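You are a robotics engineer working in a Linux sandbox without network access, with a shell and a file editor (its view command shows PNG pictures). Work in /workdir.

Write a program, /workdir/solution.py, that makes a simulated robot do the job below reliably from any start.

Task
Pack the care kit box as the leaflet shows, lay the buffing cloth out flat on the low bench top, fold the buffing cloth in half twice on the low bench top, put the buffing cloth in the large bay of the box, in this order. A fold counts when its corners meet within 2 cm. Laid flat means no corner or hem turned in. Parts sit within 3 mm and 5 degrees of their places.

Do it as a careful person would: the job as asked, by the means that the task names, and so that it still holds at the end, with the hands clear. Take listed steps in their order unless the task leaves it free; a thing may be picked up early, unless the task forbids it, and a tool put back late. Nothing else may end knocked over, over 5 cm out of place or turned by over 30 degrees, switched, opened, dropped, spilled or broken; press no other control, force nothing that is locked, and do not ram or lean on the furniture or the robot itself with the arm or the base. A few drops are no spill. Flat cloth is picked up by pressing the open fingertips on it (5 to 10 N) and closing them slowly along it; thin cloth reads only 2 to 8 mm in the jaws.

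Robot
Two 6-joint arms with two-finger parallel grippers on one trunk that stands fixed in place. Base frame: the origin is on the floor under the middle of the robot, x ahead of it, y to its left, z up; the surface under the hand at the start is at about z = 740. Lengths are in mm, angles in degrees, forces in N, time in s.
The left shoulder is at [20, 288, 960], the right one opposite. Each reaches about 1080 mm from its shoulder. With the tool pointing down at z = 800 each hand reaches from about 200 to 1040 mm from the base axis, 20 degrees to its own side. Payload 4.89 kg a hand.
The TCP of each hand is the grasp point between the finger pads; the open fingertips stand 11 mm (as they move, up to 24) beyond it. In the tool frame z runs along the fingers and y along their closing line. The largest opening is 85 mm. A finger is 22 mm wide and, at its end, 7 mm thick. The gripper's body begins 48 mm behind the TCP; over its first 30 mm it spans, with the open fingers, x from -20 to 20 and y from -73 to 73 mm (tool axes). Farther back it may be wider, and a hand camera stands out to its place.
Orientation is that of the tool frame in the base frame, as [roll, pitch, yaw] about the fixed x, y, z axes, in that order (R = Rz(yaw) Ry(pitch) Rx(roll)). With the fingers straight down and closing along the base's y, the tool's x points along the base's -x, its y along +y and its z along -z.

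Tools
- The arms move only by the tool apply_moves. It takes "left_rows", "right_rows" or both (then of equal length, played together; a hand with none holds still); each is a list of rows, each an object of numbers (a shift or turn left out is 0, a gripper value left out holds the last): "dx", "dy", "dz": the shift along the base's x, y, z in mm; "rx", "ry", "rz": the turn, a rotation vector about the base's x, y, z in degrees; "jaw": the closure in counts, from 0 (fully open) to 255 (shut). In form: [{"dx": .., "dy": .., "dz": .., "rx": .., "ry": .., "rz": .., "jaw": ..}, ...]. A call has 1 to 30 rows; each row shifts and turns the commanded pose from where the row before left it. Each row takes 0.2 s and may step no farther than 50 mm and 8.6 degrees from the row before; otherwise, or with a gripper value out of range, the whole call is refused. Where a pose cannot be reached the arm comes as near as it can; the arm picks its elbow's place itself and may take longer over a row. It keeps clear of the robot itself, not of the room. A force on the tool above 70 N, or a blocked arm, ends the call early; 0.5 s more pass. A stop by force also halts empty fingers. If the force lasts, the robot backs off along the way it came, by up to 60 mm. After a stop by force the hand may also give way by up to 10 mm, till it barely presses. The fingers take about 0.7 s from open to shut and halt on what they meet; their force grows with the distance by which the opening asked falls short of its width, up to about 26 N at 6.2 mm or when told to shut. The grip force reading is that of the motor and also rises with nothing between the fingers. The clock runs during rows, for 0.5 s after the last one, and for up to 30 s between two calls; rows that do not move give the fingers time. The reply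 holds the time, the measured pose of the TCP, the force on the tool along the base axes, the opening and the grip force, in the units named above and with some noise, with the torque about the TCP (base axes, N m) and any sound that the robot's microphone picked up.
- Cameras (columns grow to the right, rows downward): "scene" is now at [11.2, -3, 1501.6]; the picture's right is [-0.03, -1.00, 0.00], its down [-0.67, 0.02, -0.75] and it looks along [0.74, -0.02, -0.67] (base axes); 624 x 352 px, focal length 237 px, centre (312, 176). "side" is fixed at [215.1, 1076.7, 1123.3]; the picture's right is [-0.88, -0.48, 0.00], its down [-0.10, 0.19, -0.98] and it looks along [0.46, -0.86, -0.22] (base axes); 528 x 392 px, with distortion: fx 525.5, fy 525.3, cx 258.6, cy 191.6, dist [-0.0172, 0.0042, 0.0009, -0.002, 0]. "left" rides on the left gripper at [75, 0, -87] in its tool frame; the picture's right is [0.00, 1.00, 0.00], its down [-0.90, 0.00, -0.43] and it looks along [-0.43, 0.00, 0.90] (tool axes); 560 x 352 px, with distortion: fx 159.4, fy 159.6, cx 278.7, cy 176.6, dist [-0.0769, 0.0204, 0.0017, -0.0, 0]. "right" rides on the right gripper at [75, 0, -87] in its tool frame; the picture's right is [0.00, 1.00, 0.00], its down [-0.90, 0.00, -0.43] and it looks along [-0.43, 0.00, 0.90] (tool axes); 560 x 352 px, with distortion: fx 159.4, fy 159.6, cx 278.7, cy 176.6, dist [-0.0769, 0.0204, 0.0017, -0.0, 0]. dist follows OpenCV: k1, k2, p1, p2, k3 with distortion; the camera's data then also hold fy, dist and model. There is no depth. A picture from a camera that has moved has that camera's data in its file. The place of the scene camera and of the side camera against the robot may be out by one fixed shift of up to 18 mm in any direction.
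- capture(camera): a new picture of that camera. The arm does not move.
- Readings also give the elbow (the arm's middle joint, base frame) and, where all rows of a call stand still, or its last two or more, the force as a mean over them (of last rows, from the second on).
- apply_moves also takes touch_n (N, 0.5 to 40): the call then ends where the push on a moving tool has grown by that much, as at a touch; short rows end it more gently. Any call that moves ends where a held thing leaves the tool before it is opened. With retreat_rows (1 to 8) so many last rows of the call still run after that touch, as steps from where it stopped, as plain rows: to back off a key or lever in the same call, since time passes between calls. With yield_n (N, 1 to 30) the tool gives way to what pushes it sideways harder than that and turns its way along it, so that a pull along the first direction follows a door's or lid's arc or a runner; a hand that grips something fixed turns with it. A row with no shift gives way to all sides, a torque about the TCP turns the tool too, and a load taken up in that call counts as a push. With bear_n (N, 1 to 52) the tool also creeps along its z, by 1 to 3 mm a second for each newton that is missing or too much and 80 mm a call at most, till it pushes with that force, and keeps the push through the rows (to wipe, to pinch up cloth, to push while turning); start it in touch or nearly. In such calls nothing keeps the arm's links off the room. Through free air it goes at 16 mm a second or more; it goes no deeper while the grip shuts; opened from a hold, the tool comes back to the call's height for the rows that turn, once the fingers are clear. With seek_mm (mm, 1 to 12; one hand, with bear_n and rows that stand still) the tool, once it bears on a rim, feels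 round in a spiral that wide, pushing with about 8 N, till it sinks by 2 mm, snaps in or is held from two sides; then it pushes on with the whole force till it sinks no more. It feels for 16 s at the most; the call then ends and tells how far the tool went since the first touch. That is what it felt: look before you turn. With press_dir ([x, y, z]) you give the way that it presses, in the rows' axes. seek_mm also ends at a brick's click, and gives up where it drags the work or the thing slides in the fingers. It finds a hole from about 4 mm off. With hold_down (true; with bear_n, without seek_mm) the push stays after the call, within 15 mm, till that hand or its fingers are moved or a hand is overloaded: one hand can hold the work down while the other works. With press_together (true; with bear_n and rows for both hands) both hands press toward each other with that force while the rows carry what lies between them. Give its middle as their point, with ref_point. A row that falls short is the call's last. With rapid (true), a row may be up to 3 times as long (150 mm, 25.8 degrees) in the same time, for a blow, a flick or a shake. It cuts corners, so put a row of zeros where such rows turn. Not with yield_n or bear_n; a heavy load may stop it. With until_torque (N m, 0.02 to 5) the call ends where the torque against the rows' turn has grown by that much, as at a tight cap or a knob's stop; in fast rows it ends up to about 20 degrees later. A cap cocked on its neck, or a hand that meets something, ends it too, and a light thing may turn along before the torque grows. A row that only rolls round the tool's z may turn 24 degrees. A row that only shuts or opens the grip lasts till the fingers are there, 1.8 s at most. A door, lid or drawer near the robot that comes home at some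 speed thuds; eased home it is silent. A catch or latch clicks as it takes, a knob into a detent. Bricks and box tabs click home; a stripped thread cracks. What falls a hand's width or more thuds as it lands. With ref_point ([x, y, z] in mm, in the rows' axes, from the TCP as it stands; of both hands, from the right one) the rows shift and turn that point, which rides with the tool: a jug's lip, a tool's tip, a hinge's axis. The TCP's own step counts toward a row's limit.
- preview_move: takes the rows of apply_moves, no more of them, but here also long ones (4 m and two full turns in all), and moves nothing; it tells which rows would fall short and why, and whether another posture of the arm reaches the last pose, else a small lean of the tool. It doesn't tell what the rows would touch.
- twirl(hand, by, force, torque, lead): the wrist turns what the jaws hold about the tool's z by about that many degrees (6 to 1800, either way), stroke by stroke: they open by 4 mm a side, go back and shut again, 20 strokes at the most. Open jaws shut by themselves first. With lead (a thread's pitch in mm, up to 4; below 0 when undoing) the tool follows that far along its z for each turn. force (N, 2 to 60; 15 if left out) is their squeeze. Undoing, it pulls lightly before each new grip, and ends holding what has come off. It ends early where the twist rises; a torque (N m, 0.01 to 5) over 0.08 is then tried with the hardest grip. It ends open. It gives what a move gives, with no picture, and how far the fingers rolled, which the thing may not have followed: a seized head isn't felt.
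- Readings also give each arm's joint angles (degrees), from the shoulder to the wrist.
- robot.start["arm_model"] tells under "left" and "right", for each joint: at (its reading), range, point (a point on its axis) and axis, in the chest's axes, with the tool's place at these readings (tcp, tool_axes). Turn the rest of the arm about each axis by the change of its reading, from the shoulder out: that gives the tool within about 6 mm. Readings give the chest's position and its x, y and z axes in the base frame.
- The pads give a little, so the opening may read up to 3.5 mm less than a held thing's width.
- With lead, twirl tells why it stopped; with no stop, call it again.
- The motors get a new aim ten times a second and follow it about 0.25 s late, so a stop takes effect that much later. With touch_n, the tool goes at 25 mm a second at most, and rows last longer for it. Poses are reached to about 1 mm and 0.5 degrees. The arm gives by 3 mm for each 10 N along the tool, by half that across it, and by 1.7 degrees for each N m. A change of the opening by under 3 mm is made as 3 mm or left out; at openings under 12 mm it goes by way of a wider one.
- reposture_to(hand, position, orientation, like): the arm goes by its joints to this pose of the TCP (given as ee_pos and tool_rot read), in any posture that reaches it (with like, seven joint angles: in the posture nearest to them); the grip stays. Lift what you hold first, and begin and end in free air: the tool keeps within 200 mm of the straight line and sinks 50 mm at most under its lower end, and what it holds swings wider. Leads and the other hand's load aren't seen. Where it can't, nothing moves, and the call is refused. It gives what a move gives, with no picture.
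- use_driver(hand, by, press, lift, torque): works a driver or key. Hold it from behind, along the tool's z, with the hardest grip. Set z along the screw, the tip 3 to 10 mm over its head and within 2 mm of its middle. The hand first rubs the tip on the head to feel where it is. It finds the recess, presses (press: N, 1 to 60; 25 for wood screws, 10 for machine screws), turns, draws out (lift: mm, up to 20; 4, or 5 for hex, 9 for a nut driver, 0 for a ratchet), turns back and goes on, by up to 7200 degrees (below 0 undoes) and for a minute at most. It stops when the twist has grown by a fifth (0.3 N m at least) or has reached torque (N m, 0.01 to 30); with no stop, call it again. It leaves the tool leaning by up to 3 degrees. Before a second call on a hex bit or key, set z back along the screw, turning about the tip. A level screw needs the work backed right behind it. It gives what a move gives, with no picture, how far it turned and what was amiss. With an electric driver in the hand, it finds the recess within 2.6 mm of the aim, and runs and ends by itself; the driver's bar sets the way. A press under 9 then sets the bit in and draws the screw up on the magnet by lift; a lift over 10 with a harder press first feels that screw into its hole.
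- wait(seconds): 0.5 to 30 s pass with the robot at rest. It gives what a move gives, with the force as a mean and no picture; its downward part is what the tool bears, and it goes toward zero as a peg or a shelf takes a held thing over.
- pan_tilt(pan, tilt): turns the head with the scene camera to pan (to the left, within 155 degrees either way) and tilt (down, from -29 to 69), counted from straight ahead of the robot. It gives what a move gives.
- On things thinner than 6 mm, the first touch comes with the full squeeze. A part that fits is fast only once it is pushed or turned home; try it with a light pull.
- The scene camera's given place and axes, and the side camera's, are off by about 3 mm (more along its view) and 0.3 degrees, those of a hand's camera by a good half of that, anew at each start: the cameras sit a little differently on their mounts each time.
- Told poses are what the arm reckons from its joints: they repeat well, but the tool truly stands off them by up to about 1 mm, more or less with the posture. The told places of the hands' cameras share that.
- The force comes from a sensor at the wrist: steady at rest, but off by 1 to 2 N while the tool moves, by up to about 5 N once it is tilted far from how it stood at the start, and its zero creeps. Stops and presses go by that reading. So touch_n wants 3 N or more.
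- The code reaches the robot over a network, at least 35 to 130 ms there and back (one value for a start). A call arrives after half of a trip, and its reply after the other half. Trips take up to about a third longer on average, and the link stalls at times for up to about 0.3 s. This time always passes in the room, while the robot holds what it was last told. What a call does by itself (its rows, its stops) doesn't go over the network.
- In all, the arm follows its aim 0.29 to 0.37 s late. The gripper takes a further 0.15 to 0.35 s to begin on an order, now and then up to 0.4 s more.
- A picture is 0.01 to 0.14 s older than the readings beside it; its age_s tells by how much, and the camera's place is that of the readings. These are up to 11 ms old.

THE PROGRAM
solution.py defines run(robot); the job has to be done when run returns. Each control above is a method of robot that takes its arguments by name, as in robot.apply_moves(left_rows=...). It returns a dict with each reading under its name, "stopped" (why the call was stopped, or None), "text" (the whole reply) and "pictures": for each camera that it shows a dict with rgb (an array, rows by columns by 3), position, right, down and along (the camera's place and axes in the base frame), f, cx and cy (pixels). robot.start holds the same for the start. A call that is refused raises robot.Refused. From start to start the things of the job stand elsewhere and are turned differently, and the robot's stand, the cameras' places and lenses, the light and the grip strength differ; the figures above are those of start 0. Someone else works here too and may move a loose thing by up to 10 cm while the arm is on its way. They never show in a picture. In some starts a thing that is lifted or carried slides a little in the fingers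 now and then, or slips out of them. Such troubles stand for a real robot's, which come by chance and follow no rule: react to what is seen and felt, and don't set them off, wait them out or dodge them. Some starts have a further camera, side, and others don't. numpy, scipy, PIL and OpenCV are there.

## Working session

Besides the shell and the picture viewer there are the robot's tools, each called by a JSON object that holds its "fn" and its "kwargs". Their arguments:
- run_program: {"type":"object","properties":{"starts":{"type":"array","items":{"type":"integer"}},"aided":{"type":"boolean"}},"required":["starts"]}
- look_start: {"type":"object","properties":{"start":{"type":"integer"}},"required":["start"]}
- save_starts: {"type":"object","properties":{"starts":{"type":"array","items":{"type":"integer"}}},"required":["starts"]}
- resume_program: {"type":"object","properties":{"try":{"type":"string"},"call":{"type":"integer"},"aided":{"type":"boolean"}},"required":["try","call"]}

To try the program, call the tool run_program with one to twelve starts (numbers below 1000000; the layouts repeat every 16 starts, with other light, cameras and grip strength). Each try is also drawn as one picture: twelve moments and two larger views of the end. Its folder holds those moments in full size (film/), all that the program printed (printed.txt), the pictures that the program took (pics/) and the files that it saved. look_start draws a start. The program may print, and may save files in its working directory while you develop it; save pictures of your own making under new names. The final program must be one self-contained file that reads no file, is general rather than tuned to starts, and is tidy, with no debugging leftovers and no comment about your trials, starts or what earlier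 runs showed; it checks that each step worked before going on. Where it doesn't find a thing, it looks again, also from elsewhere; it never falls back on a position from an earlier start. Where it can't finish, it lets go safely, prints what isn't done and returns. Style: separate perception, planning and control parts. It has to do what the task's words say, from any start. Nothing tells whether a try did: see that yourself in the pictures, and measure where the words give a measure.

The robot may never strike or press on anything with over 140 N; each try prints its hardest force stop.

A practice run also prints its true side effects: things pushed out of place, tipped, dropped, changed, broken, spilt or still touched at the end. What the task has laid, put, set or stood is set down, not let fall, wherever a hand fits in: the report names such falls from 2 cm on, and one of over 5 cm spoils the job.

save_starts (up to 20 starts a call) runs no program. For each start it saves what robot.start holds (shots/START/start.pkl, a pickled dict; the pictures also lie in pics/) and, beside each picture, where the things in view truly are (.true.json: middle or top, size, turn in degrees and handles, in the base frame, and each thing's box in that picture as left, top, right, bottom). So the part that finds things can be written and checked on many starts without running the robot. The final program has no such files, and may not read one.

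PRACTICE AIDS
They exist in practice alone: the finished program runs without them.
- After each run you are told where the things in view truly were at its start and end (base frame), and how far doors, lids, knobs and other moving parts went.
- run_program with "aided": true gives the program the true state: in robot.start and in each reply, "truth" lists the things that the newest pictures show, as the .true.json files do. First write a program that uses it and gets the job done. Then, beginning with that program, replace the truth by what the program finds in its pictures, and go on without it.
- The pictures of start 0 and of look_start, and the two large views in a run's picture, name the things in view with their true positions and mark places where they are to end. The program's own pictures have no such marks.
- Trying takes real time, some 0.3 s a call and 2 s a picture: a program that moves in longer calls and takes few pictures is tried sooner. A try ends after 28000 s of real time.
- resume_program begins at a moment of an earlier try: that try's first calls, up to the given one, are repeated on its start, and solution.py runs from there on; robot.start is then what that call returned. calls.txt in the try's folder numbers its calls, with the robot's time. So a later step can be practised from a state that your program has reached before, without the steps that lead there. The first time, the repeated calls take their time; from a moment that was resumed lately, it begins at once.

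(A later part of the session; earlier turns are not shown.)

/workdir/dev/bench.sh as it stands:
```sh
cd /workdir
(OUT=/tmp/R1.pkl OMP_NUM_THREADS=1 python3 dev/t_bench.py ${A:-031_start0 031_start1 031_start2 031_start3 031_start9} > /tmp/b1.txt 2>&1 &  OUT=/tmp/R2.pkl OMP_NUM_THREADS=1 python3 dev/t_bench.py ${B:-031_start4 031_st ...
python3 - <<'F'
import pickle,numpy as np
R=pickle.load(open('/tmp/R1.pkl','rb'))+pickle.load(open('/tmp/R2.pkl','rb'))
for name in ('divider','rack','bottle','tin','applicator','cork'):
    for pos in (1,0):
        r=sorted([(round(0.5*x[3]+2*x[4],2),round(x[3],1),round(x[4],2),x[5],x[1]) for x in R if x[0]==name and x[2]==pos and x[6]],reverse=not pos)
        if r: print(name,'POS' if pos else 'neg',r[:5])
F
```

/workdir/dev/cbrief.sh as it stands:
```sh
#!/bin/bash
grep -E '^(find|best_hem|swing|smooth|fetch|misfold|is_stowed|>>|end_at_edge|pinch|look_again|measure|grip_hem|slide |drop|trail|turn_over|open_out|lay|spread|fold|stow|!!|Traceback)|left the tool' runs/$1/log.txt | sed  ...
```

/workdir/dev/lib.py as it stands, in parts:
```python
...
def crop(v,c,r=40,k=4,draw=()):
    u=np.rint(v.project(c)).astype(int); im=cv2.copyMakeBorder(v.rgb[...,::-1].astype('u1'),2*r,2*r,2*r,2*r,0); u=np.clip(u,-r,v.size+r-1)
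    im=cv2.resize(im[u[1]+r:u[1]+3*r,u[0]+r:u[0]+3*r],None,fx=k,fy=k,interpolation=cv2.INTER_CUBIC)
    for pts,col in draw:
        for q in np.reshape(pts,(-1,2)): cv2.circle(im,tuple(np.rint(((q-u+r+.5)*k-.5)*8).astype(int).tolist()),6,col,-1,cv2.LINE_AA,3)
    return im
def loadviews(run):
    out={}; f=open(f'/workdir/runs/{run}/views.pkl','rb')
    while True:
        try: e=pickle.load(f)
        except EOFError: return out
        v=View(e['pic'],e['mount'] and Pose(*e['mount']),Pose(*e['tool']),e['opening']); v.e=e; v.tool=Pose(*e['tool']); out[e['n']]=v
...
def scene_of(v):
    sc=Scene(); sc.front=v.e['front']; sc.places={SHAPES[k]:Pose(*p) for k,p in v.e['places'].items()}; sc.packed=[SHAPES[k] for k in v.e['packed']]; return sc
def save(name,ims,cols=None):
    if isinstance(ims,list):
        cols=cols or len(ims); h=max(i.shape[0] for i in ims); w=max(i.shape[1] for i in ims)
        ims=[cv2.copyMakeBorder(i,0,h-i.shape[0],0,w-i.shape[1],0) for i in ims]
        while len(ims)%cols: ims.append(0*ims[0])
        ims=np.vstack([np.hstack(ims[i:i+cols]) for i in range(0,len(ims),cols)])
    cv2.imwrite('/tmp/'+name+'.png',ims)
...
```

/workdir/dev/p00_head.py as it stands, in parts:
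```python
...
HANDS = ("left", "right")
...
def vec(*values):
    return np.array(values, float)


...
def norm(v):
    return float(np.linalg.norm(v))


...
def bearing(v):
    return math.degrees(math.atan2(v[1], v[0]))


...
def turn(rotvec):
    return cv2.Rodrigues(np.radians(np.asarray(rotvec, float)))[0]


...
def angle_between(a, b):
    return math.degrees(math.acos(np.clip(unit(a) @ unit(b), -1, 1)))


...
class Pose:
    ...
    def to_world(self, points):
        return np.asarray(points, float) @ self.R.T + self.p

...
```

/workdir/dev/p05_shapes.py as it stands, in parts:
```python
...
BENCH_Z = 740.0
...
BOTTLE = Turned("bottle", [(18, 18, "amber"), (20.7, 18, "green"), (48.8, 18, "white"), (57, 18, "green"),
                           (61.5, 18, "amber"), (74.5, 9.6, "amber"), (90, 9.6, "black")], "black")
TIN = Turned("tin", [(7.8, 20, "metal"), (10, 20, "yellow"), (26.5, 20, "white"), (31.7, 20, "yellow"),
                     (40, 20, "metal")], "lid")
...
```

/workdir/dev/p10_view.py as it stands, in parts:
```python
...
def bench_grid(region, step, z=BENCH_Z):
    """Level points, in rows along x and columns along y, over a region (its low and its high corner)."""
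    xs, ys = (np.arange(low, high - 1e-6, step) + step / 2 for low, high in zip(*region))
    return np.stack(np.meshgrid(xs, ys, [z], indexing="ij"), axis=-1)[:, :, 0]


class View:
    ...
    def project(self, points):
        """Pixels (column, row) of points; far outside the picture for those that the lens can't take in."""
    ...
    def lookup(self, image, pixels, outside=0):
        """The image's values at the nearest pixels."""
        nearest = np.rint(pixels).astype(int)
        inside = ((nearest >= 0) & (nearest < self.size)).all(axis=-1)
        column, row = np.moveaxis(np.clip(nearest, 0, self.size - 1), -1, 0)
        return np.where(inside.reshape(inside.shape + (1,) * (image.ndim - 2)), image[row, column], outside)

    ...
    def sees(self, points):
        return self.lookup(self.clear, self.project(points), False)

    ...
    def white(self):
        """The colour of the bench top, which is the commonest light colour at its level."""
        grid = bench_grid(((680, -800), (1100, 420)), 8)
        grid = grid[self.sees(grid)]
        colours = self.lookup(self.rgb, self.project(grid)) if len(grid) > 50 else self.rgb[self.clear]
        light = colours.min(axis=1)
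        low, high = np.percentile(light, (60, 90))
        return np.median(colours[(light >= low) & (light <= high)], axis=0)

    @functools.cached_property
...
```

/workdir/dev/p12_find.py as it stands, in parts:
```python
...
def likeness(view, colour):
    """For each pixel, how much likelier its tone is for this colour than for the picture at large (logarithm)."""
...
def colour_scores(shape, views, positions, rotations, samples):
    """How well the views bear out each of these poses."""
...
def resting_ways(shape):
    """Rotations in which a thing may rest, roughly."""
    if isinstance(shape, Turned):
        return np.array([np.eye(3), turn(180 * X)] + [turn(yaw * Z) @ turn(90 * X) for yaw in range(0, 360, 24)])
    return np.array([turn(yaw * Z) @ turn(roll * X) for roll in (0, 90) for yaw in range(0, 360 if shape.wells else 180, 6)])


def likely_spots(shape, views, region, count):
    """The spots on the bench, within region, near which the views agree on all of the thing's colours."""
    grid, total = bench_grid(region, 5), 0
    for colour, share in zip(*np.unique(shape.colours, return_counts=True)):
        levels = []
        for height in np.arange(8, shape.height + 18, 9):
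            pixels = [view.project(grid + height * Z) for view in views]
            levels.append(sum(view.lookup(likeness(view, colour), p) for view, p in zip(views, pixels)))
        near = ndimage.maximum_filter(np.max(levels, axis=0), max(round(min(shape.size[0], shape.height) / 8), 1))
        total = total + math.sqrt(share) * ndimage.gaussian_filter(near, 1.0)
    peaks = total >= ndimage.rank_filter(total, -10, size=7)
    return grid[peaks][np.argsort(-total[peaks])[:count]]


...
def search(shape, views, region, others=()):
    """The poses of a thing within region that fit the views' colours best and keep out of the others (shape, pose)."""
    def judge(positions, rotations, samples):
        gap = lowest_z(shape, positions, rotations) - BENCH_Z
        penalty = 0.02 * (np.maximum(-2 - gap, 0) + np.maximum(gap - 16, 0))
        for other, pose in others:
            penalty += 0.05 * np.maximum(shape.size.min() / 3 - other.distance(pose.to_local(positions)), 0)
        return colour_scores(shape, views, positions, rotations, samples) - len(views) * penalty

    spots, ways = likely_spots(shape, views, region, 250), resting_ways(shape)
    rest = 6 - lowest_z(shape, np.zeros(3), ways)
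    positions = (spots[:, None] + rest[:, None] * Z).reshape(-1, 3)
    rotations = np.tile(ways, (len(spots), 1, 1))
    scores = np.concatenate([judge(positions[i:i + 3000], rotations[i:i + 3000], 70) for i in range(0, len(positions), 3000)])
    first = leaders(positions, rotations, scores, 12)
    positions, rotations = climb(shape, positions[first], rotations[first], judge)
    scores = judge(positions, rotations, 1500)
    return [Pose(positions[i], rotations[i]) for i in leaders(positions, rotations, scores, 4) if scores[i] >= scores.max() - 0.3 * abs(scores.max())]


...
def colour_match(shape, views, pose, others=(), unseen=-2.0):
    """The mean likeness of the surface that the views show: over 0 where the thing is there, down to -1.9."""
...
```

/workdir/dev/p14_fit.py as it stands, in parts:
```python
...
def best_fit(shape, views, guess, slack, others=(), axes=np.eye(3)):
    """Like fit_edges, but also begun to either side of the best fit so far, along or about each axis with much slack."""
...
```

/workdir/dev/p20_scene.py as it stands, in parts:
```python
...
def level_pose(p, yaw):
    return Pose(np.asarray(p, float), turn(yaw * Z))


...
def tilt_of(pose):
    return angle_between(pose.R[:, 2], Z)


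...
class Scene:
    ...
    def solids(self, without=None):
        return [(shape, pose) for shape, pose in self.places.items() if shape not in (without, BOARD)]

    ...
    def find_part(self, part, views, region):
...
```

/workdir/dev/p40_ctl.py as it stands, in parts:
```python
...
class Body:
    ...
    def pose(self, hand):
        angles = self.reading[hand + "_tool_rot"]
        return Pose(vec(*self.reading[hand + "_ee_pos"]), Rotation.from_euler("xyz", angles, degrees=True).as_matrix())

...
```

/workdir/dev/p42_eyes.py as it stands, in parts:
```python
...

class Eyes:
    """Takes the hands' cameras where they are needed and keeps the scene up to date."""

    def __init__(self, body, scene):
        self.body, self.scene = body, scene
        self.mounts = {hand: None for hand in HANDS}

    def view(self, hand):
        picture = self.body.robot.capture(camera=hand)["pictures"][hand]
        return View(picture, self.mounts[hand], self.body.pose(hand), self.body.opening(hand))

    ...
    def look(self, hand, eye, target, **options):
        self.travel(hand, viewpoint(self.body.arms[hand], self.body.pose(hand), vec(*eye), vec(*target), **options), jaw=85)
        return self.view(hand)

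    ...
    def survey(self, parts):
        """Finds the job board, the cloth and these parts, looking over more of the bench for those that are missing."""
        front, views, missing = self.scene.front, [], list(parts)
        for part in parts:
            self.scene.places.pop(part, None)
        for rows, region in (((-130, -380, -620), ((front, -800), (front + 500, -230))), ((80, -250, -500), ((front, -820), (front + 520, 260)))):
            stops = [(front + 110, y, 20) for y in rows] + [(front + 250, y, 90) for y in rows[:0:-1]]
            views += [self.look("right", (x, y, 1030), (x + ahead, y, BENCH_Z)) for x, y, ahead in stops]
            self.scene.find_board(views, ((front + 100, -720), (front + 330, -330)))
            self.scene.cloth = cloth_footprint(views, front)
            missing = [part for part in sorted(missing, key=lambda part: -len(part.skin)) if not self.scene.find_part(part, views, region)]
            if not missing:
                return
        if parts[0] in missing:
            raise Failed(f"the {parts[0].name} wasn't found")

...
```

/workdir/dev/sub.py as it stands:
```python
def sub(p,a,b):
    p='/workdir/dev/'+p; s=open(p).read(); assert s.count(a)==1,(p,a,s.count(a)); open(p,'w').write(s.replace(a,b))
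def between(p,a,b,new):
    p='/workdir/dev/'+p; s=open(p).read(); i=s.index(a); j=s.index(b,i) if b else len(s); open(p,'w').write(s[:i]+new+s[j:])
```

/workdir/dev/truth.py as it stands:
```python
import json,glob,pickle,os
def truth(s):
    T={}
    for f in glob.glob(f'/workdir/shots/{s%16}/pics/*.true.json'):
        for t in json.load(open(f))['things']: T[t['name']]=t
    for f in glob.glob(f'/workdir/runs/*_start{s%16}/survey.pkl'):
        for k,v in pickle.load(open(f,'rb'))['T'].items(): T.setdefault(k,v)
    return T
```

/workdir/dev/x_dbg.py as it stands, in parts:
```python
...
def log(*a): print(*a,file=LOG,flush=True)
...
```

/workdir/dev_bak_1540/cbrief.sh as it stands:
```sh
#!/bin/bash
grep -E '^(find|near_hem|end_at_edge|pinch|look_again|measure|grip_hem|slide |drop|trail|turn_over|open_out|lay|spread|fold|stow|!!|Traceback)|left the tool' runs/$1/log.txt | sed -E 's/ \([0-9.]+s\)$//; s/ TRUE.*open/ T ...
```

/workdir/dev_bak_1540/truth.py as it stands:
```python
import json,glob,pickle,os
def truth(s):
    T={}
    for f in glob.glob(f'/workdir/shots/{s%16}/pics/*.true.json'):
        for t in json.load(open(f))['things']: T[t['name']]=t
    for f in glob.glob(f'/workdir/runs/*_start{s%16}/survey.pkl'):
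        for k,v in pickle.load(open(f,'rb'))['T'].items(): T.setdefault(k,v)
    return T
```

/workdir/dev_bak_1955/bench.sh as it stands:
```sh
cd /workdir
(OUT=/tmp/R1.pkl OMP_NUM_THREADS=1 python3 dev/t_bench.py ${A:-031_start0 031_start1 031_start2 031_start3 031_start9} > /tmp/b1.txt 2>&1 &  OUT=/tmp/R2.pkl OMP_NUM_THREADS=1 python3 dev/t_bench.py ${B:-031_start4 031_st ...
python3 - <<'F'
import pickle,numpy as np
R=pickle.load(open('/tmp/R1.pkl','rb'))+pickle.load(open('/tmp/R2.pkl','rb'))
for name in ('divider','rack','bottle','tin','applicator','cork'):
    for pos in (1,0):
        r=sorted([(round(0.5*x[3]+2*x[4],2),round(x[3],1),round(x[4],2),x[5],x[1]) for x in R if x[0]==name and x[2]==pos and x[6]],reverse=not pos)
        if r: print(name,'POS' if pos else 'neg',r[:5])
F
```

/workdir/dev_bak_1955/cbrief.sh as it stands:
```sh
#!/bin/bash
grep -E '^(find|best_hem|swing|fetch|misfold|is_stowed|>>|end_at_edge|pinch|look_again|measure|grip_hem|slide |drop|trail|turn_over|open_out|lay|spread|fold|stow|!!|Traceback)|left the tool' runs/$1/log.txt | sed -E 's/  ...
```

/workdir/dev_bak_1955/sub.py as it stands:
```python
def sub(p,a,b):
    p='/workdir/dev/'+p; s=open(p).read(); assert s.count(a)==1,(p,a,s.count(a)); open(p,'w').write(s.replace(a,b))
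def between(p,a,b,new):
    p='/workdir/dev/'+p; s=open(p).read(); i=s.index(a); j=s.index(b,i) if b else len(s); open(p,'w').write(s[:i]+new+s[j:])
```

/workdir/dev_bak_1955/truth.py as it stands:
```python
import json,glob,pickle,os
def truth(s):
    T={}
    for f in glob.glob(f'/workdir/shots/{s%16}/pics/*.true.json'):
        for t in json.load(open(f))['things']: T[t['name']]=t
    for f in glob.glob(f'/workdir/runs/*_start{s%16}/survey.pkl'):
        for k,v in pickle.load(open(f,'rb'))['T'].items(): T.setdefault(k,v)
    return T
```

View /tmp/o.png

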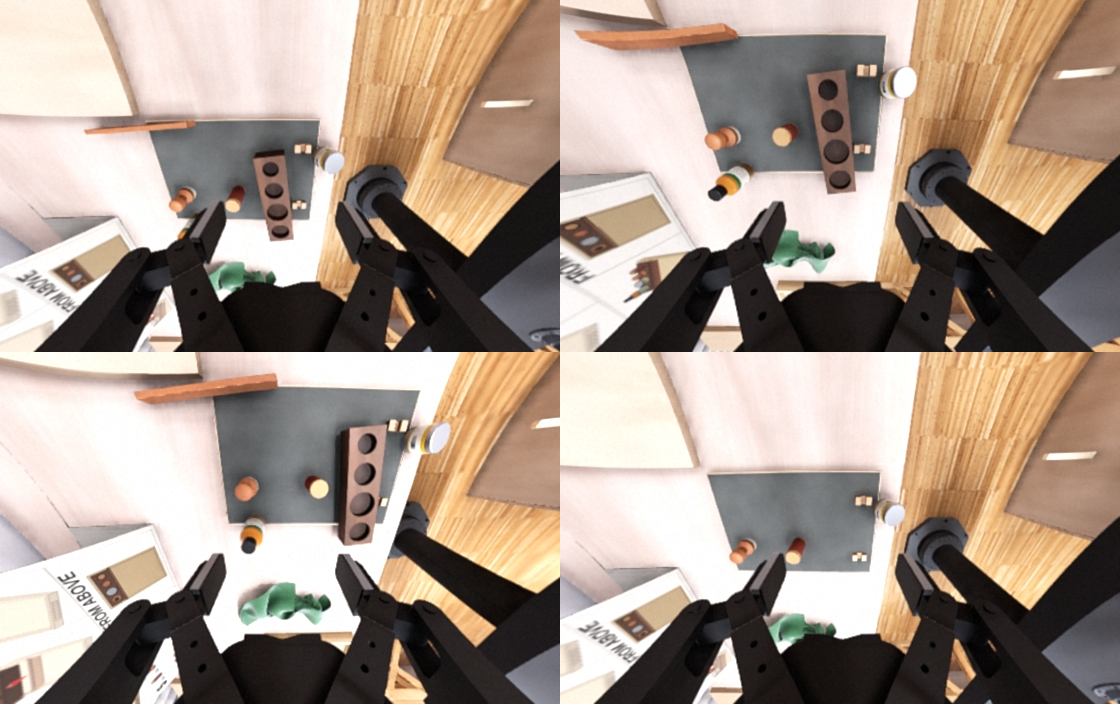

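```bash
cd /workdir; cat > /tmp/a.py <<'EOF'
exec(open('/workdir/dev/lib.py').read())
def white2(self):
    grid = bench_grid(((680, -800), (1100, 420)), 8)
    grid = grid[self.sees(grid)]
    colours = self.lookup(self.rgb, self.project(grid)) if len(grid) > 50 else self.rgb[self.clear]
    def light(colours):
        low, high = np.percentile(colours.min(axis=1), (60, 90))
        return np.median(colours[(colours.min(axis=1) >= low) & (colours.min(axis=1) <= high)], axis=0)
    white=light(colours)
    sound=colours[(colours.max(axis=1)<251)&(colours.min(axis=1)>0.8*white.min())]
    if white.max()<248 or len(sound)<20: return white,len(sound)
    tint=np.median(sound/sound[:,1:2],axis=0)
    return tint*(white/tint).max(),len(sound)
ch=lambda w:np.log(w[[0,2]]/w[1])
for run in ['046_start14','046_start7','046_start8','046_start11','044_start12','042_start6','042_start10','031_start0','031_start1','031_start2','031_start3','031_start4','031_start5','031_start9','031_start13']:
    V=loadviews(run)
    for h in HANDS:
        vs=[v for v in V.values() if v.e['hand']==h]
        a=np.array([ch(v.white) for v in vs]); W=[white2(v) for v in vs]; b=np.array([ch(w[0]) for w in W]); cl=np.array([v.white.max()>=248 for v in vs])
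        f=lambda x:'%s±%s'%(np.median(x,axis=0).round(3),(np.percentile(x,90,axis=0)-np.percentile(x,10,axis=0)).round(3)/2) if len(x) else '-'
        print(run,h,len(vs),'clipped',cl.sum(),'| unclipped',f(a[~cl]),'| old',f(a[cl]),'| new',f(b[cl]),flush=True)
EOF
python3 /tmp/a.py
```

```text
046_start14 left 8 clipped 0 | unclipped [0.    0.009]±[0.005 0.004] | old - | new -
046_start14 right 154 clipped 150 | unclipped [ 0.058 -0.013]±[0.0005 0.0015] | old [ 0.004 -0.004]±[0.0265 0.008 ] | new [ 0.075 -0.022]±[0.009  0.0055]
046_start7 left 8 clipped 0 | unclipped [0.013 0.013]±[0.0025 0.0025] | old - | new -
046_start7 right 15 clipped 2 | unclipped [-0.047  0.037]±[0.0025 0.005 ] | old [-0.046  0.03 ]±[0.     0.0015] | new [-0.034  0.022]±[0.0025 0.009 ]
046_start8 left 25 clipped 4 | unclipped [ 0.039 -0.03 ]±[0.0075 0.0065] | old [ 0.036 -0.027]±[0.0015 0.002 ] | new [ 0.038 -0.028]±[0.0015 0.0025]
046_start8 right 101 clipped 0 | unclipped [ 0.087 -0.038]±[0.008 0.01 ] | old - | new -
046_start11 left 23 clipped 0 | unclipped [ 0.02  -0.016]±[0.0045 0.005 ] | old - | new -
046_start11 right 92 clipped 0 | unclipped [ 0.023 -0.01 ]±[0.005 0.011] | old - | new -
044_start12 left 23 clipped 1 | unclipped [0.021 0.   ]±[0.003 0.004] | old [0. 0.]±[0. 0.] | new [0.033 0.   ]±[0. 0.]
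044_start12 right 104 clipped 0 | unclipped [ 0.061 -0.029]±[0.0065 0.006 ] | old - | new -
042_start6 left 32 clipped 0 | unclipped [ 0.057 -0.02 ]±[0.007  0.0055] | old - | new -
042_start6 right 121 clipped 2 | unclipped [ 0.037 -0.028]±[0.008  0.0115] | old [ 0.033 -0.032]±[0.     0.0015] | new [ 0.038 -0.029]±[0.0005 0.0005]
042_start10 left 28 clipped 0 | unclipped [ 0.03  -0.021]±[0.003 0.005] | old - | new -
042_start10 right 163 clipped 0 | unclipped [ 0.02  -0.009]±[0.006  0.0055] | old - | new -
031_start0 left 8 clipped 2 | unclipped [ 0.034 -0.002]±[0.002  0.0045] | old [ 0.033 -0.002]±[0.     0.0015] | new [ 0.037 -0.002]±[0.     0.0015]
031_start0 right 75 clipped 0 | unclipped [0.025 0.015]±[0.0075 0.0085] | old - | new -
031_start1 left 8 clipped 0 | unclipped [0.014 0.024]±[0.0025 0.0025] | old - | new -
031_start1 right 15 clipped 0 | unclipped [0.026 0.   ]±[0.006  0.0035] | old - | new -
031_start2 left 12 clipped 0 | unclipped [ 0.066 -0.039]±[0.003 0.004] | old - | new -
031_start2 right 149 clipped 0 | unclipped [0.01 0.01]±[0.006 0.005] | old - | new -
031_start3 left 8 clipped 0 | unclipped [0.033 0.008]±[0.0045 0.006 ] | old - | new -
031_start3 right 61 clipped 0 | unclipped [ 0.064 -0.026]±[0.009 0.009] | old - | new -
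031_start4 left 11 clipped 0 | unclipped [0.033 0.   ]±[0.0025 0.0075] | old - | new -
031_start4 right 157 clipped 0 | unclipped [0.024 0.024]±[0.007 0.017] | old - | new -
031_start5 left 9 clipped 0 | unclipped [ 0.04 -0.01]±[0.0045 0.0025] | old - | new -
031_start5 right 161 clipped 119 | unclipped [ 0.033 -0.03 ]±[0.0085 0.0085] | old [ 0.012 -0.024]±[0.016  0.0145] | new [ 0.041 -0.032]±[0.0075 0.0055]
031_start9 left 8 clipped 1 | unclipped [0.009 0.017]±[0.002 0.006] | old [0.008 0.   ]±[0. 0.] | new [0.013 0.021]±[0. 0.]
031_start9 right 81 clipped 0 | unclipped [-0.033  0.051]±[0.0055 0.004 ] | old - | new -
031_start13 left 9 clipped 0 | unclipped [ 0.072 -0.041]±[0.0025 0.004 ] | old - | new -
031_start13 right 78 clipped 18 | unclipped [0.023 0.   ]±[0.0075 0.005 ] | old [0.02  0.004]±[0.0095 0.007 ] | new [ 0.033 -0.005]±[0.0085 0.0375]
```

```bash
cd /workdir; cat > /tmp/ed.py <<'EOF'
from sub import *
sub('p10_view.py','''        return np.median(colours[(light >= low) & (light <= high)], axis=0)
''','''        white = np.median(colours[(light >= low) & (light <= high)], axis=0)
        shaded = colours[(colours.max(axis=1) < 251) & (light > 0.8 * white.min())]
        if white.max() < 248 or len(shaded) < 20:
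            return white
        tint = np.median(shaded / shaded[:, 1:2], axis=0) ** 0.85      # where the bench is burnt out, its shaded parts tell its tint
        return tint * (white / tint).max()
''')
EOF
cd dev; python3 - < /tmp/ed.py; cd ..; cat > /tmp/a.py <<'EOF'
exec(open('/workdir/dev/lib.py').read())
V=loadviews('046_start14')
for ns in ([37,39,41,43,45],[37,39,41,43,45,47,49,51,53,55],[177,179,181,183,185],[177,179,181,183,185,187,189,191,193,195],[201,203,205,207,209]):
  vs=[V[n] for n in ns]; sc=scene_of(vs[-1]); T=Pose(vec(636,-527,765),turn(-20*Y)); others=sc.solids(without=TIN)
  region=((sc.front,-800),(sc.front+500,-230))
  sp=likely_spots(TIN,vs,region,2500); d=np.linalg.norm(sp[:,:2]-T.p[:2],axis=1); print('spots rank',np.flatnonzero(d<15)[:3])
  f=best_fit(TIN,vs,T,(3,3,3,6,6,6),others); print('  ',f.pose.p.round(1),round(tilt_of(f.pose)),round(f.support,2),f.count,round(colour_match(TIN,vs,f.pose,others),2),[round(colour_match(TIN,[v],f.pose,others),2) for v in vs],colour_scores(TIN,vs,f.pose.p[None],f.pose.R[None],1500))
  print('  ',sc.find_part(TIN,vs,region),sc.last,sc.places.get(TIN) and sc.places[TIN].p.round())
  P0=f.pose
  for v in vs:
    pts=P0.to_world(TIN.skin); n=TIN.normals@P0.R.T; s=v.camera.p-pts; fa=((s*n).sum(1)/np.linalg.norm(s,axis=1)>.5)&v.sees(pts)
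    if fa.sum()>20 and len(ns)>5: print('      ',v.e['n'],*['%s %s %.1f'%(c,np.median(v.lookup(v.tones,v.project(pts[fa&(TIN.colours==c)])),axis=0).round(2),v.lookup(likeness(v,c),v.project(pts[fa&(TIN.colours==c)])).mean()) for c in sorted(set(TIN.colours[fa]))])
EOF
python3 /tmp/a.py
```

```text
spots rank [33 34 38]
   [ 635.5 -528.1  764.2] 20 0.62 114 0.95 [-2.0, -2.0, 1.02, 0.88, -2.0] [0.49222457]
   True (1.010895738056834, 0.6242774566473989, 108) [ 636. -528.  765.]
spots rank [4 9]
   [ 635.9 -528.2  764.8] 21 0.67 242 0.76 [-2.0, -2.0, 1.04, 0.89, -2.0, -2.0, -2.0, 0.3, 0.78, -2.0] [0.7772958]
   True (0.7725321826165943, 0.6759776536312849, 242) [ 636. -528.  765.]
       41 lid [-0.03 -0.07  0.06] 1.8 metal [-0.83  0.08 -0.11] -0.1 white [-0.45  0.06 -0.09] 0.2 yellow [-0.64  0.13 -0.32] 0.6
       43 metal [-0.73  0.05 -0.07] 0.2 white [-0.35  0.03 -0.04] 0.8 yellow [-0.55  0.13 -0.36] 1.0
       51 lid [ 0.11 -0.05  0.01] -0.1 metal [-0.86  0.03 -0.07] 0.7 white [-0.43  0.01 -0.03] 1.3 yellow [-0.54  0.1  -0.36] 1.6
       53 metal [-0.74  0.04 -0.04] 0.3 white [-0.25 -0.   -0.03] 0.6 yellow [-0.52  0.1  -0.42] 1.0
spots rank [16]
   [ 634.8 -527.6  763.4] 18 0.63 114 1.15 [-2.0, -2.0, 1.1, 1.19, -2.0] [0.58763318]
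   True (1.1895064048070474, 0.6363636363636364, 112) [ 635. -528.  764.]
spots rank [6 8]
   [ 635.6 -528.   764.6] 20 0.66 237 0.85 [-2.0, -2.0, 1.17, 1.2, -2.0, -2.0, -2.0, 0.3, 0.73, -2.0] [0.85103677]
   True (0.8664706053846639, 0.6638418079096046, 235) [ 636. -528.  765.]
       181 lid [-0.04 -0.07  0.06] 1.7 metal [-0.87  0.07 -0.12] 0.0 white [-0.45  0.05 -0.08] 1.0 yellow [-0.65  0.12 -0.27] 0.7
       183 metal [-0.66  0.03 -0.05] 0.8 white [-0.33  0.02 -0.03] 1.1 yellow [-0.54  0.1  -0.34] 1.6
       191 lid [ 0.08 -0.06  0.02] -0.2 metal [-0.91  0.03 -0.13] 0.5 white [-0.36 -0.   -0.02] 1.3 yellow [-0.51  0.09 -0.37] 1.8
       193 metal [-0.63  0.03 -0.04] 0.5 white [-0.2   0.01 -0.02] 0.4 yellow [-0.45  0.1  -0.37] 1.0
spots rank [8]
   [ 635.7 -528.5  764.8] 20 0.68 183 0.86 [-2.0, 0.41, 0.96, 1.21, -2.0] [0.65384913]
   True (0.9234485812996159, 0.651685393258427, 174) [ 636. -528.  765.]
```

```bash
cd /workdir; for s in 8 11; do echo "== $s"; dev/cbrief.sh 046_start$s 140 | grep -v '^slide\|^end_at\|^look_again\|^best_hem\|^trail\|>> gripped\|>> landed\|^find close\|^lay'; done; grep -B12 -A3 'take FAILED' runs/046_start8/log.txt | cut -c1-200
```

```text
== 8
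!! take FAILED the hand met something at the rack
drop 
find open 0.17 uneven 112.6 [965 -174] 77 f0.2 | [749 -217] 129 f1.1 | [1001 -243] -19 f1.2 | [733 -269] -168 f2.1 T 0.19
pinch right [965 -174] 77 f0.2 yaw -103 lean 10 o2.4/3 T 0.18
pinch left [794 26] 35 f9.0 yaw -10 lean 0 o1.7/22 T 0.35
open_out t=622
find open 0.54 uneven 129.7 [696 -83] -173 f0.5 | [850 115] 95 f0.7 T 0.52
grip_hem y11 o1.9/21 y-125 o2.4/21
>> released GAPS [57 128 185 277 284 310] T 0.55
>> patted GAPS [57 127 184 277 284 308] T 0.55
turn_over t=682
find open 0.55 uneven 102.5 [930 -180] -43 f0.7 | [855 69] 101 f1.5 | [926 34] 37 f1.7 T 0.55
pinch right [648 -203] -144 f9.0 yaw 36 lean 0 o2.4/21 T 0.51
pinch left [840 -71] 14 f0.5 yaw -31 lean 0 o1.9/21 T 0.32
open_out t=759
find open 0.83 uneven 28.8 [612 54] 140 f0.3 | [683 -231] -116 f0.5 | [907 52] 44 f0.5 T 0.82
grip_hem y74 o1.7/21 y-183 o1.7/21
>> released GAPS [292 292 293 293 410 417] T 0.99
>> patted GAPS [292 292 293 293 410 417] T 0.99
turn_over t=816
find open 1.02 uneven 4.3 [914 91] 48 f0.4 | [928 -201] -43 f0.5 | [621 70] 137 f0.5 | [639 -224] -126 f0.7 T 0.99
spread FLAT t=826
grip_hem y76 o1.9/21 y-183 o1.7/21
>> released GAPS [5 5 289 291 293 295] T 0.51
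>> patted GAPS [4 4 289 291 292 294] T 0.51
fold_over t=869
misfold 1 5.2 GAPS [4 4 289 291 292 294] T 0.51
measure [815.0 -52.1 744.5] yaw -2.27 tilt 0.0 size [143.4 292.0]
grip_hem y1 o2.9/21 y-111 o2.9/20
>> released GAPS [3 3 6 6 6 8] T 0.26
>> patted GAPS [3 4 4 4 5 7] T 0.26
fold_over t=921
misfold 2 6.1 GAPS [3 4 4 4 5 7] T 0.26
measure [817.0 -56.7 744.5] yaw -3.10 tilt 0.0 size [146.0 146.3]
grip_hem y-1 o3.6/21
>> released GAPS [6 7 7 9 11 15] T 0.25
stow t=999
misfold 2 7.6 GAPS [6 6 7 10 10 15] T 0.25
is_stowed True
== 11
drop 
find open 0.21 uneven 87.9 [960 -239] -12 f1.0 | [796 -183] 148 f1.1 | [923 -171] 63 f1.1 | [681 -273] -177 f1.7 T 0.23
pinch right [960 -239] -12 f1.0 yaw 168 lean 0 o2.0/23 T 0.23
pinch left [665 -50] 164 f0.7 yaw -16 lean 0 o1.6/22 T 0.27
open_out t=616
find open 0.56 uneven 78.0 [811 -274] -109 f0.3 | [706 -14] 159 f0.4 | [897 77] 65 f1.5 | [896 -241] -39 f2.0 T 0.55
grip_hem y71 o1.6/22 y-182 o1.6/23
>> released GAPS [288 291 291 293 407 415] T 0.98
>> patted GAPS [288 291 291 293 407 415] T 0.98
turn_over t=673
find open 1.00 uneven 3.2 [926 -200] -49 f0.3 | [637 -195] -135 f0.4 | [634 94] 133 f0.5 | [928 88] 45 f0.5 T 0.98
spread FLAT t=683
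grip_hem y76 o2.0/23 y-182 o2.0/22
>> released GAPS [3 4 288 289 290 291] T 0.52
>> patted GAPS [3 4 288 289 290 291] T 0.52
fold_over t=725
misfold 1 4.6 GAPS [3 4 288 289 290 291] T 0.52
measure [814.2 -63.1 744.5] yaw -0.23 tilt 0.0 size [143.2 290.3]
grip_hem y4 o2.3/23 y-106 o2.3/23
>> released GAPS [5 6 6 6 7 7] T 0.26
>> patted GAPS [5 5 6 6 6 7] T 0.26
fold_over t=777
misfold 2 4.4 GAPS [5 5 6 6 6 7] T 0.26
measure [817.7 -53.8 744.5] yaw -3.55 tilt 0.0 size [143.0 145.4]
grip_hem y3 o3.6/23
>> released GAPS [1 4 9 9 12 12] T 0.26
stow t=854
misfold 2 9.7 GAPS [1 4 8 9 11 12] T 0.26
is_stowed True
   view 86 right [695 -481 975]
   . 87 181.2 r[832.1 -575.4 889.3] o85.2/0 F[0.1 0.3 0.4]  
   view 88 right [833 -501 975]
refit_part rack [86, 88] col 1.11 sup 0.96/268 [763.2 -490.3 767.0] yaw -98.17 tilt 0.2 TRUE [763 -489 767] y-98 t0 (2.9s)
locate  (4.7s)
plan_move rack fit tool [763.2 -490.3 791.4] z[0.00 0.00 -1.00] x[-0.14 -0.99 -0.00] open 72 hold [0.0 0.0 24.4] goal [671.9 88.6 763.9] yaw 90.24 tilt 0.0 (0.1s)
   . 89 191.6 r[764.6 -489.5 899.4] o72.0/0 F[0.5 0.2 0.3]  
   . 90 192.7 r[763.2 -490.7 856.4] o72.0/0 F[0.5 0.6 0.7]  
   view 91 right [750 -565 942]
   . 92 194.1 r[762.7 -490.3 821.4] o72.0/0 F[0.3 0.5 0.7]  
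   . 93 196.1 r[763.4 -490.8 799.3] o72.5/0 F[-0.6 0.9 2.4] T[-0.16 0.01 -0.01] {'touch_n': 6} stopped in row 2 (right hand): the force on the tool changed by as much as was asked; the 
   . 94 197.2 r[763.1 -489.6 821.2] o72.0/0 F[0.4 0.4 0.0]  
!! take FAILED the hand met something at the rack
   . 95 198.4 l[469.1 470.1 978.7] o84.7/0 F[0.1 0.1 -0.1]  
   . 96 199.8 r[763.1 -489.6 821.2] o84.0/0 F[0.5 0.4 0.1]  
   . 97 201.3 r[762.7 -489.6 899.2] o84.0/0 F[0.2 0.3 0.0]  
```

```bash
cd /workdir; grep 'refit_part rack\|plan_move rack' runs/046_start8/log.txt | cut -c1-200; cat > /tmp/ed.py <<'EOF'
from sub import *
sub('p42_eyes.py','''        self.mounts = {hand: None for hand in HANDS}
''','''        self.mounts = {hand: None for hand in HANDS}
        self.outlooks = itertools.cycle(OUTLOOKS)
''')
sub('p42_eyes.py','''

class Eyes:''','''OUTLOOKS = (((0, 0, 0), (90, 60, 0, -60, -90)), ((-25, 0, 0), (0, 30, -30)), ((0, 50, -30), (90, 60, -60, -90, 0)))       # a survey's shift and yaws


class Eyes:''')
sub('p42_eyes.py','''            views += [self.look("right", (x, y, 1030), (x + ahead, y, BENCH_Z)) for x, y, ahead in stops]
''','''            shift, yaws = next(self.outlooks)
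            views += [self.look("right", vec(x, y, 1030) + shift, vec(x + ahead, y, BENCH_Z) + shift, yaws=yaws) for x, y, ahead in stops]
''')
EOF
cd dev; python3 - < /tmp/ed.py; cd ..; sed -n 1,14p dev/p42_eyes.py; A="046_start14 044_start12" B="031_start5 031_start13" timeout 560 dev/bench.sh
```

```text
refit_part rack [39, 41, 43, 45, 47] col 1.85 sup 0.96/440 [762.6 -490.3 767.0] yaw -98.16 tilt 0.2 TRUE [763 -489 767] y-98 t0 (3.7s)
refit_part rack [86, 88] col 1.11 sup 0.96/268 [763.2 -490.3 767.0] yaw -98.17 tilt 0.2 TRUE [763 -489 767] y-98 t0 (2.9s)
plan_move rack fit tool [763.2 -490.3 791.4] z[0.00 0.00 -1.00] x[-0.14 -0.99 -0.00] open 72 hold [0.0 0.0 24.4] goal [671.9 88.6 763.9] yaw 90.24 tilt 0.0 (0.1s)
refit_part rack [101, 103] col 0.92 sup 0.91/234 [788.3 -505.8 766.7] yaw -97.25 tilt 0.1 TRUE [788 -505 767] y-97 t0 (2.1s)
plan_move rack fit tool [788.2 -505.8 791.0] z[0.00 -0.00 -1.00] x[-0.13 -0.99 0.00] open 72 hold [0.0 0.0 24.4] goal [672.1 88.9 763.8] yaw 90.21 tilt 0.0 (0.1s)


# ======================================================================================
# Control: looking
# ======================================================================================
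LOOK_Z = CLEAR_Z - 10 - CAMERA[2]
PARKED = {"left": tool_down((470, 470, 980)), "right": tool_down((470, -540, 980))}
OUTLOOKS = (((0, 0, 0), (90, 60, 0, -60, -90)), ((-25, 0, 0), (0, 30, -30)), ((0, 50, -30), (90, 60, -60, -90, 0)))       # a survey's shift and yaws


class Eyes:
    """Takes the hands' cameras where they are needed and keeps the scene up to date."""

    def __init__(self, body, scene):timeout: failed to run command ‘dev/bench.sh’: Permission denied
```

```bash
cd /workdir; A="046_start14 044_start12" B="031_start5 031_start13" timeout 400 bash dev/bench.sh
```

```text
046_start14 divider [37, 39, 41, 43, 45] off [ 2.7  1.5 -6.1] tilt 8/5 [961.0, -585.0, 762.0]
046_start14 tin [273, 275, 277, 279, 281] NOT FOUND [636.0, -527.0, 765.0] 20
046_start14 tin [297, 299, 301, 303, 305] NOT FOUND [636.0, -527.0, 765.0] 20
046_start14 tin [321, 323, 325, 327, 329] NOT FOUND [636.0, -527.0, 765.0] 20
044_start12 applicator [198, 200] off [0.6 1.  3.6] tilt 0/0 [863.0, -504.0, 776.0]
bad 5 of 62 3.7s each
031_start5 bottle [81, 83, 85, 87, 89] NOT FOUND [827.0, -424.0, 794.0] 0
031_start13 tin [46, 48, 50, 52, 54] NOT FOUND [822.0, -598.0, 769.0] 0
031_start13 divider [46, 48, 50, 52, 54] off [-2.  -0.1  0.8] tilt 11/0 [671.0, -482.0, 765.0]
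bad 3 of 64 3.7s each
divider POS [(2.5, 1.7, 0.84, 173, 5), (2.57, 1.5, 0.91, 125, 5), (2.64, 1.5, 0.95, 228, 5), (2.68, 1.7, 0.92, 120, 2), (2.74, 1.7, 0.93, 152, 5)]
rack POS [(2.62, 1.5, 0.93, 264, 2), (2.62, 1.5, 0.95, 262, 2), (2.65, 1.5, 0.95, 261, 2), (2.67, 1.5, 0.95, 265, 2), (2.69, 1.4, 0.99, 274, 2)]
bottle POS [(0.84, 0.3, 0.35, 23, 5), (1.99, 1.0, 0.76, 201, 5), (2.06, 0.9, 0.8, 186, 5), (2.07, 1.1, 0.76, 224, 5), (2.08, 1.2, 0.73, 118, 2)]
tin POS [(0.83, 0.3, 0.35, 83, 5), (0.89, 0.2, 0.4, 96, 5), (0.9, 0.4, 0.36, 92, 5), (1.1, 0.8, 0.36, 101, 5), (1.52, 0.3, 0.68, 113, 2)]
applicator POS [(1.89, 1.0, 0.7, 116, 5), (1.98, 1.0, 0.74, 95, 5), (2.14, 1.6, 0.68, 81, 5), (2.17, 1.7, 0.65, 76, 5), (2.19, 1.7, 0.66, 76, 5)]
cork POS [(2.34, 1.4, 0.82, 168, 5), (2.36, 1.5, 0.82, 164, 5), (2.37, 1.5, 0.82, 166, 5), (2.39, 1.5, 0.82, 173, 5), (2.4, 1.5, 0.82, 172, 5)]
```

```bash
cd /workdir; cat > /tmp/a.py <<'EOF'
exec(open('/workdir/dev/lib.py').read())
ims=[]
for run,part,ns,T in (('046_start14',TIN,[273,275,277,279,281],Pose(vec(636,-527,765),turn(-20*Y))),('031_start5',BOTTLE,[81,83,85,87,89],level_pose((827,-424,794),0)),('031_start13',TIN,[46,48,50,52,54],level_pose((822,-598,769),0))):
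  V=loadviews(run); vs=[V[n] for n in ns]; sc=scene_of(vs[-1]); others=sc.solids(without=part)
  region=((sc.front,-800),(sc.front+500,-230))
  sp=likely_spots(part,vs,region,2500); d=np.linalg.norm(sp[:,:2]-T.p[:2],axis=1); print(run,'spots rank',np.flatnonzero(d<15)[:3],[round(bearing(-v.tool.R[:,0])) for v in vs])
  f=best_fit(part,vs,T,(3,3,3,6,6,6),others); print('  ',f.pose.p.round(1),round(tilt_of(f.pose)),round(f.support,2),f.count,round(colour_match(part,vs,f.pose,others),2),[round(colour_match(part,[v],f.pose,others),2) for v in vs],colour_scores(part,vs,f.pose.p[None],f.pose.R[None],1500))
  for g in search(part,vs,region,others): print('      ',g.p.round(),round(tilt_of(g)),colour_scores(part,vs,g.p[None],g.R[None],1500))
  ims+=[crop(v,T.p,40,2.5) for v in vs]
save('o',ims,5)
EOF
sed -i 's/((q-u+r+.5)\*k-.5)/((q-u+r+.5)*k-.5)/' dev/lib.py; python3 /tmp/a.py
```

```text
046_start14 spots rank [6] [120, 120, 120, 90, 90]
   [ 635.6 -528.5  764.8] 20 0.65 174 0.37 [-2.0, 0.42, -0.41, 1.08, -2.0] [0.28453829]
       [ 655. -521.  760.] 90 [0.21012652]
031_start5 spots rank [1 2 3] [-60, -60, -60, -60, -60]
   [ 827.4 -423.7  793.8] 1 0.72 175 0.88 [0.73, 1.05, 0.61, -2.0, 1.06] [0.38411699]
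       [1095. -808.  803.] 156 [0.06227611]
031_start13 spots rank [] [90, 90, 90, 90, 90]
   [ 821.8 -597.9  767.5] 2 0.71 100 1.67 [-2.0, -2.0, 1.94, 1.36, -2.0] [0.66096609]
       [1117. -414.  773.] 164 [0.788188]
       [1113. -419.  775.] 112 [0.77959851]
       [1108. -413.  767.] 113 [0.72190239]
       [1103. -414.  772.] 141 [0.70499961]
```

View /tmp/o.png

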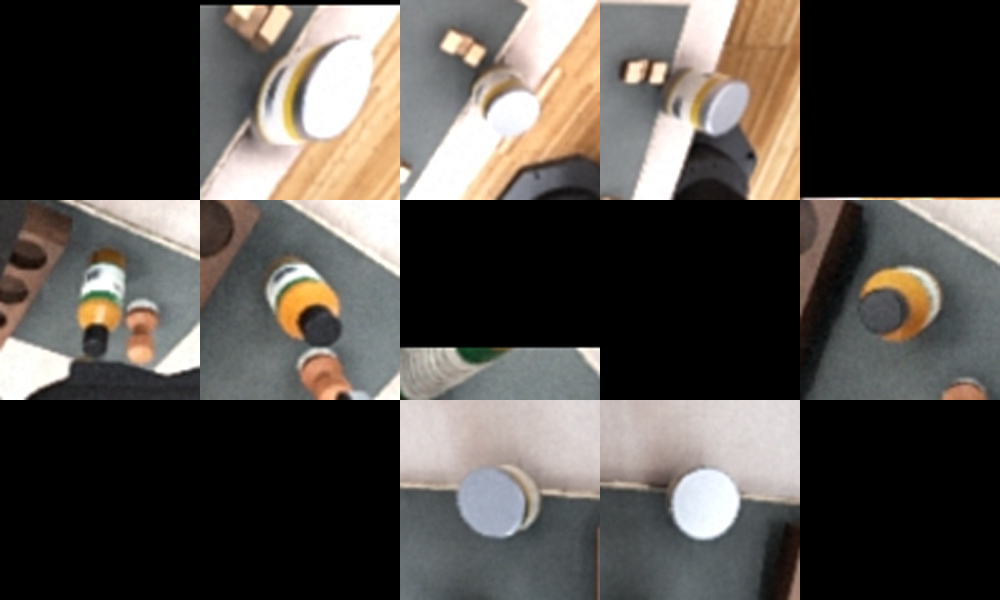

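```bash
cd /workdir; cat > /tmp/a.py <<'EOF'
exec(open('/workdir/dev/lib.py').read())
for run,part,ns,T in (('031_start5',BOTTLE,[81,83,85,87,89],level_pose((827,-424,794),0)),('046_start14',TIN,[273,275,277,279,281],Pose(vec(636,-527,765),turn(-20*Y)))):
  V=loadviews(run); vs=[V[n] for n in ns]; sc=scene_of(vs[-1]); others=sc.solids(without=part)
  print([(s.name,p.p.round()) for s,p in sc.places.items()], vs[-1].e['truth']['board oil bottle']['centre'])
  region=((sc.front,-800),(sc.front+500,-230))
  _climb=globals().get('_climb',climb)
  def climb(shape,P,R,judge):
    s0=judge(P,R,250); P2,R2=_climb(shape,P,R,judge); s=judge(P2,R2,1500)
    for i in range(len(P)): print('  ',P[i].round(),round(angle_between(R[i][:,2],Z)),round(s0[i],2),'->',P2[i].round(),round(angle_between(R2[i][:,2],Z)),round(s[i],2))
    print('true',judge(T.p[None],T.R[None],70),judge(T.p[None],T.R[None],1500))
    return P2,R2
  search(part,vs,region,others)
EOF
python3 /tmp/a.py
```

```text
[('box', array([772.,  90., 756.])), ('job board', array([ 804., -486.,  744.]))] [827.0, -424.0, 794.0]
   [ 813. -412.  791.] 180 -0.24 -> [ 817. -413.  789.] 162 -0.21
   [1073. -762.  764.] 90 -0.16 -> [1103. -731.  782.] 69 -0.01
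   [1058. -752.  791.] 0 -0.2 -> [1082. -744.  801.] 28 -0.0
   [ 673. -298.  791.] 180 -0.31 -> [ 654. -288.  798.] 173 -0.2
   [1078. -792.  764.] 90 -0.24 -> [1122. -806.  781.] 101 0.04
   [ 833. -408.  791.] 180 -0.27 -> [ 832. -408.  784.] 179 -0.27
   [1053. -752.  764.] 90 -0.2 -> [1074. -754.  770.] 77 -0.16
   [1078. -798.  791.] 180 -0.21 -> [1095. -808.  803.] 156 0.06
   [1073. -762.  791.] 0 -0.2 -> [1089. -744.  804.] 25 0.0
   [ 973. -782.  791.] 0 -0.27 -> [ 974. -771.  797.] 10 -0.2
   [1073. -762.  764.] 90 -0.2 -> [1098. -755.  765.] 83 -0.01
   [1058. -752.  764.] 90 -0.2 -> [1097. -755.  772.] 100 -0.01
true [0.56083617] [0.38007822]
[('box', array([769.,  89., 756.])), ('job board', array([ 804., -486.,  744.])), ('divider', array([701.,  89., 759.])), ('rack', array([670.,  89., 764.])), ('bottle', array([670.,  20., 813.]))] [670.0, 21.0, 813.0]
   [ 653. -518.  766.] 90 0.14 -> [ 652. -515.  762.] 88 0.18
   [ 653. -522.  766.] 90 0.19 -> [ 655. -521.  760.] 90 0.21
   [ 658. -522.  766.] 90 -0.01 -> [ 660. -534.  763.] 98 0.04
   [ 658. -532.  766.] 90 0.05 -> [ 655. -527.  762.] 81 0.21
   [ 648. -508.  766.] 90 -0.08 -> [ 656. -517.  764.] 92 0.17
   [ 903. -592.  766.] 90 -0.18 -> [ 893. -580.  771.] 47 -0.1
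   [ 888. -592.  766.] 90 -0.18 -> [ 892. -581.  773.] 44 -0.1
   [ 823. -592.  766.] 90 -0.24 -> [ 825. -592.  777.] 107 -0.26
   [ 683. -428.  766.] 90 -0.15 -> [ 683. -427.  766.] 90 -0.2
   [ 653. -512.  766.] 90 0.01 -> [ 652. -514.  765.] 108 0.05
   [ 718. -592.  766.] 90 -0.24 -> [ 701. -564.  783.] 147 0.1
   [ 698. -432.  766.] 90 -0.22 -> [ 696. -437.  766.] 71 -0.2
true [0.23520483] [0.34374832]
```

```bash
cd /workdir; cat > /tmp/ed.py <<'EOF'
from sub import *
sub('p12_find.py','''    peaks = total >= ndimage.rank_filter(total, -10, size=7)
''','''    peaks = total >= ndimage.rank_filter(total, -count // 25, size=7)
''')
sub('p12_find.py','likely_spots(shape, views, region, 250), resting_ways(shape)','likely_spots(shape, views, region, 250 if isinstance(shape, Slab) else 1000), resting_ways(shape)')
sub('p42_eyes.py','(front + 500, -230))','(front + 440, -230))')
sub('t_bench.py','(sc.front+500,-230)','(sc.front+440,-230)')
EOF
cd dev; python3 - < /tmp/ed.py; cd ..; A="046_start14 044_start12" B="031_start5 031_start13" timeout 500 bash dev/bench.sh
```

```text
046_start14 divider [37, 39, 41, 43, 45] off [-6.3  0.9 -4.8] tilt 6/5 [961.0, -585.0, 762.0]
046_start14 tin [273, 275, 277, 279, 281] NOT FOUND [636.0, -527.0, 765.0] 20
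046_start14 tin [345, 347, 349, 351, 353] NOT FOUND [636.0, -527.0, 765.0] 20
044_start12 applicator [198, 200] off [0.6 1.  3.6] tilt 0/0 [863.0, -504.0, 776.0]
bad 4 of 62 4.6s each
031_start13 divider [46, 48, 50, 52, 54] off [-2.  -0.1  0.8] tilt 11/0 [671.0, -482.0, 765.0]
bad 1 of 64 4.5s each
divider POS [(2.5, 1.7, 0.84, 173, 5), (2.57, 1.5, 0.91, 125, 5), (2.64, 1.5, 0.95, 228, 5), (2.68, 1.7, 0.92, 120, 2), (2.74, 1.7, 0.93, 152, 5)]
rack POS [(2.62, 1.5, 0.93, 264, 2), (2.62, 1.5, 0.95, 262, 2), (2.65, 1.5, 0.95, 261, 2), (2.67, 1.5, 0.95, 265, 2), (2.69, 1.4, 0.99, 274, 2)]
bottle POS [(1.92, 0.9, 0.74, 181, 5), (1.98, 1.0, 0.75, 198, 5), (2.06, 0.9, 0.8, 186, 5), (2.08, 1.1, 0.77, 231, 5), (2.08, 1.2, 0.73, 118, 2)]
tin POS [(1.02, 0.4, 0.42, 90, 5), (1.1, 0.5, 0.43, 92, 5), (1.52, 0.3, 0.68, 113, 2), (1.64, 0.7, 0.65, 171, 5), (1.67, 0.4, 0.75, 124, 2)]
applicator POS [(1.78, 0.9, 0.67, 113, 5), (1.89, 1.0, 0.69, 90, 5), (2.04, 1.5, 0.63, 74, 5), (2.17, 1.7, 0.65, 76, 5), (2.19, 1.8, 0.65, 75, 5)]
cork POS [(2.34, 1.4, 0.82, 168, 5), (2.36, 1.5, 0.82, 164, 5), (2.37, 1.5, 0.82, 166, 5), (2.39, 1.5, 0.82, 173, 5), (2.4, 1.5, 0.82, 172, 5)]
```

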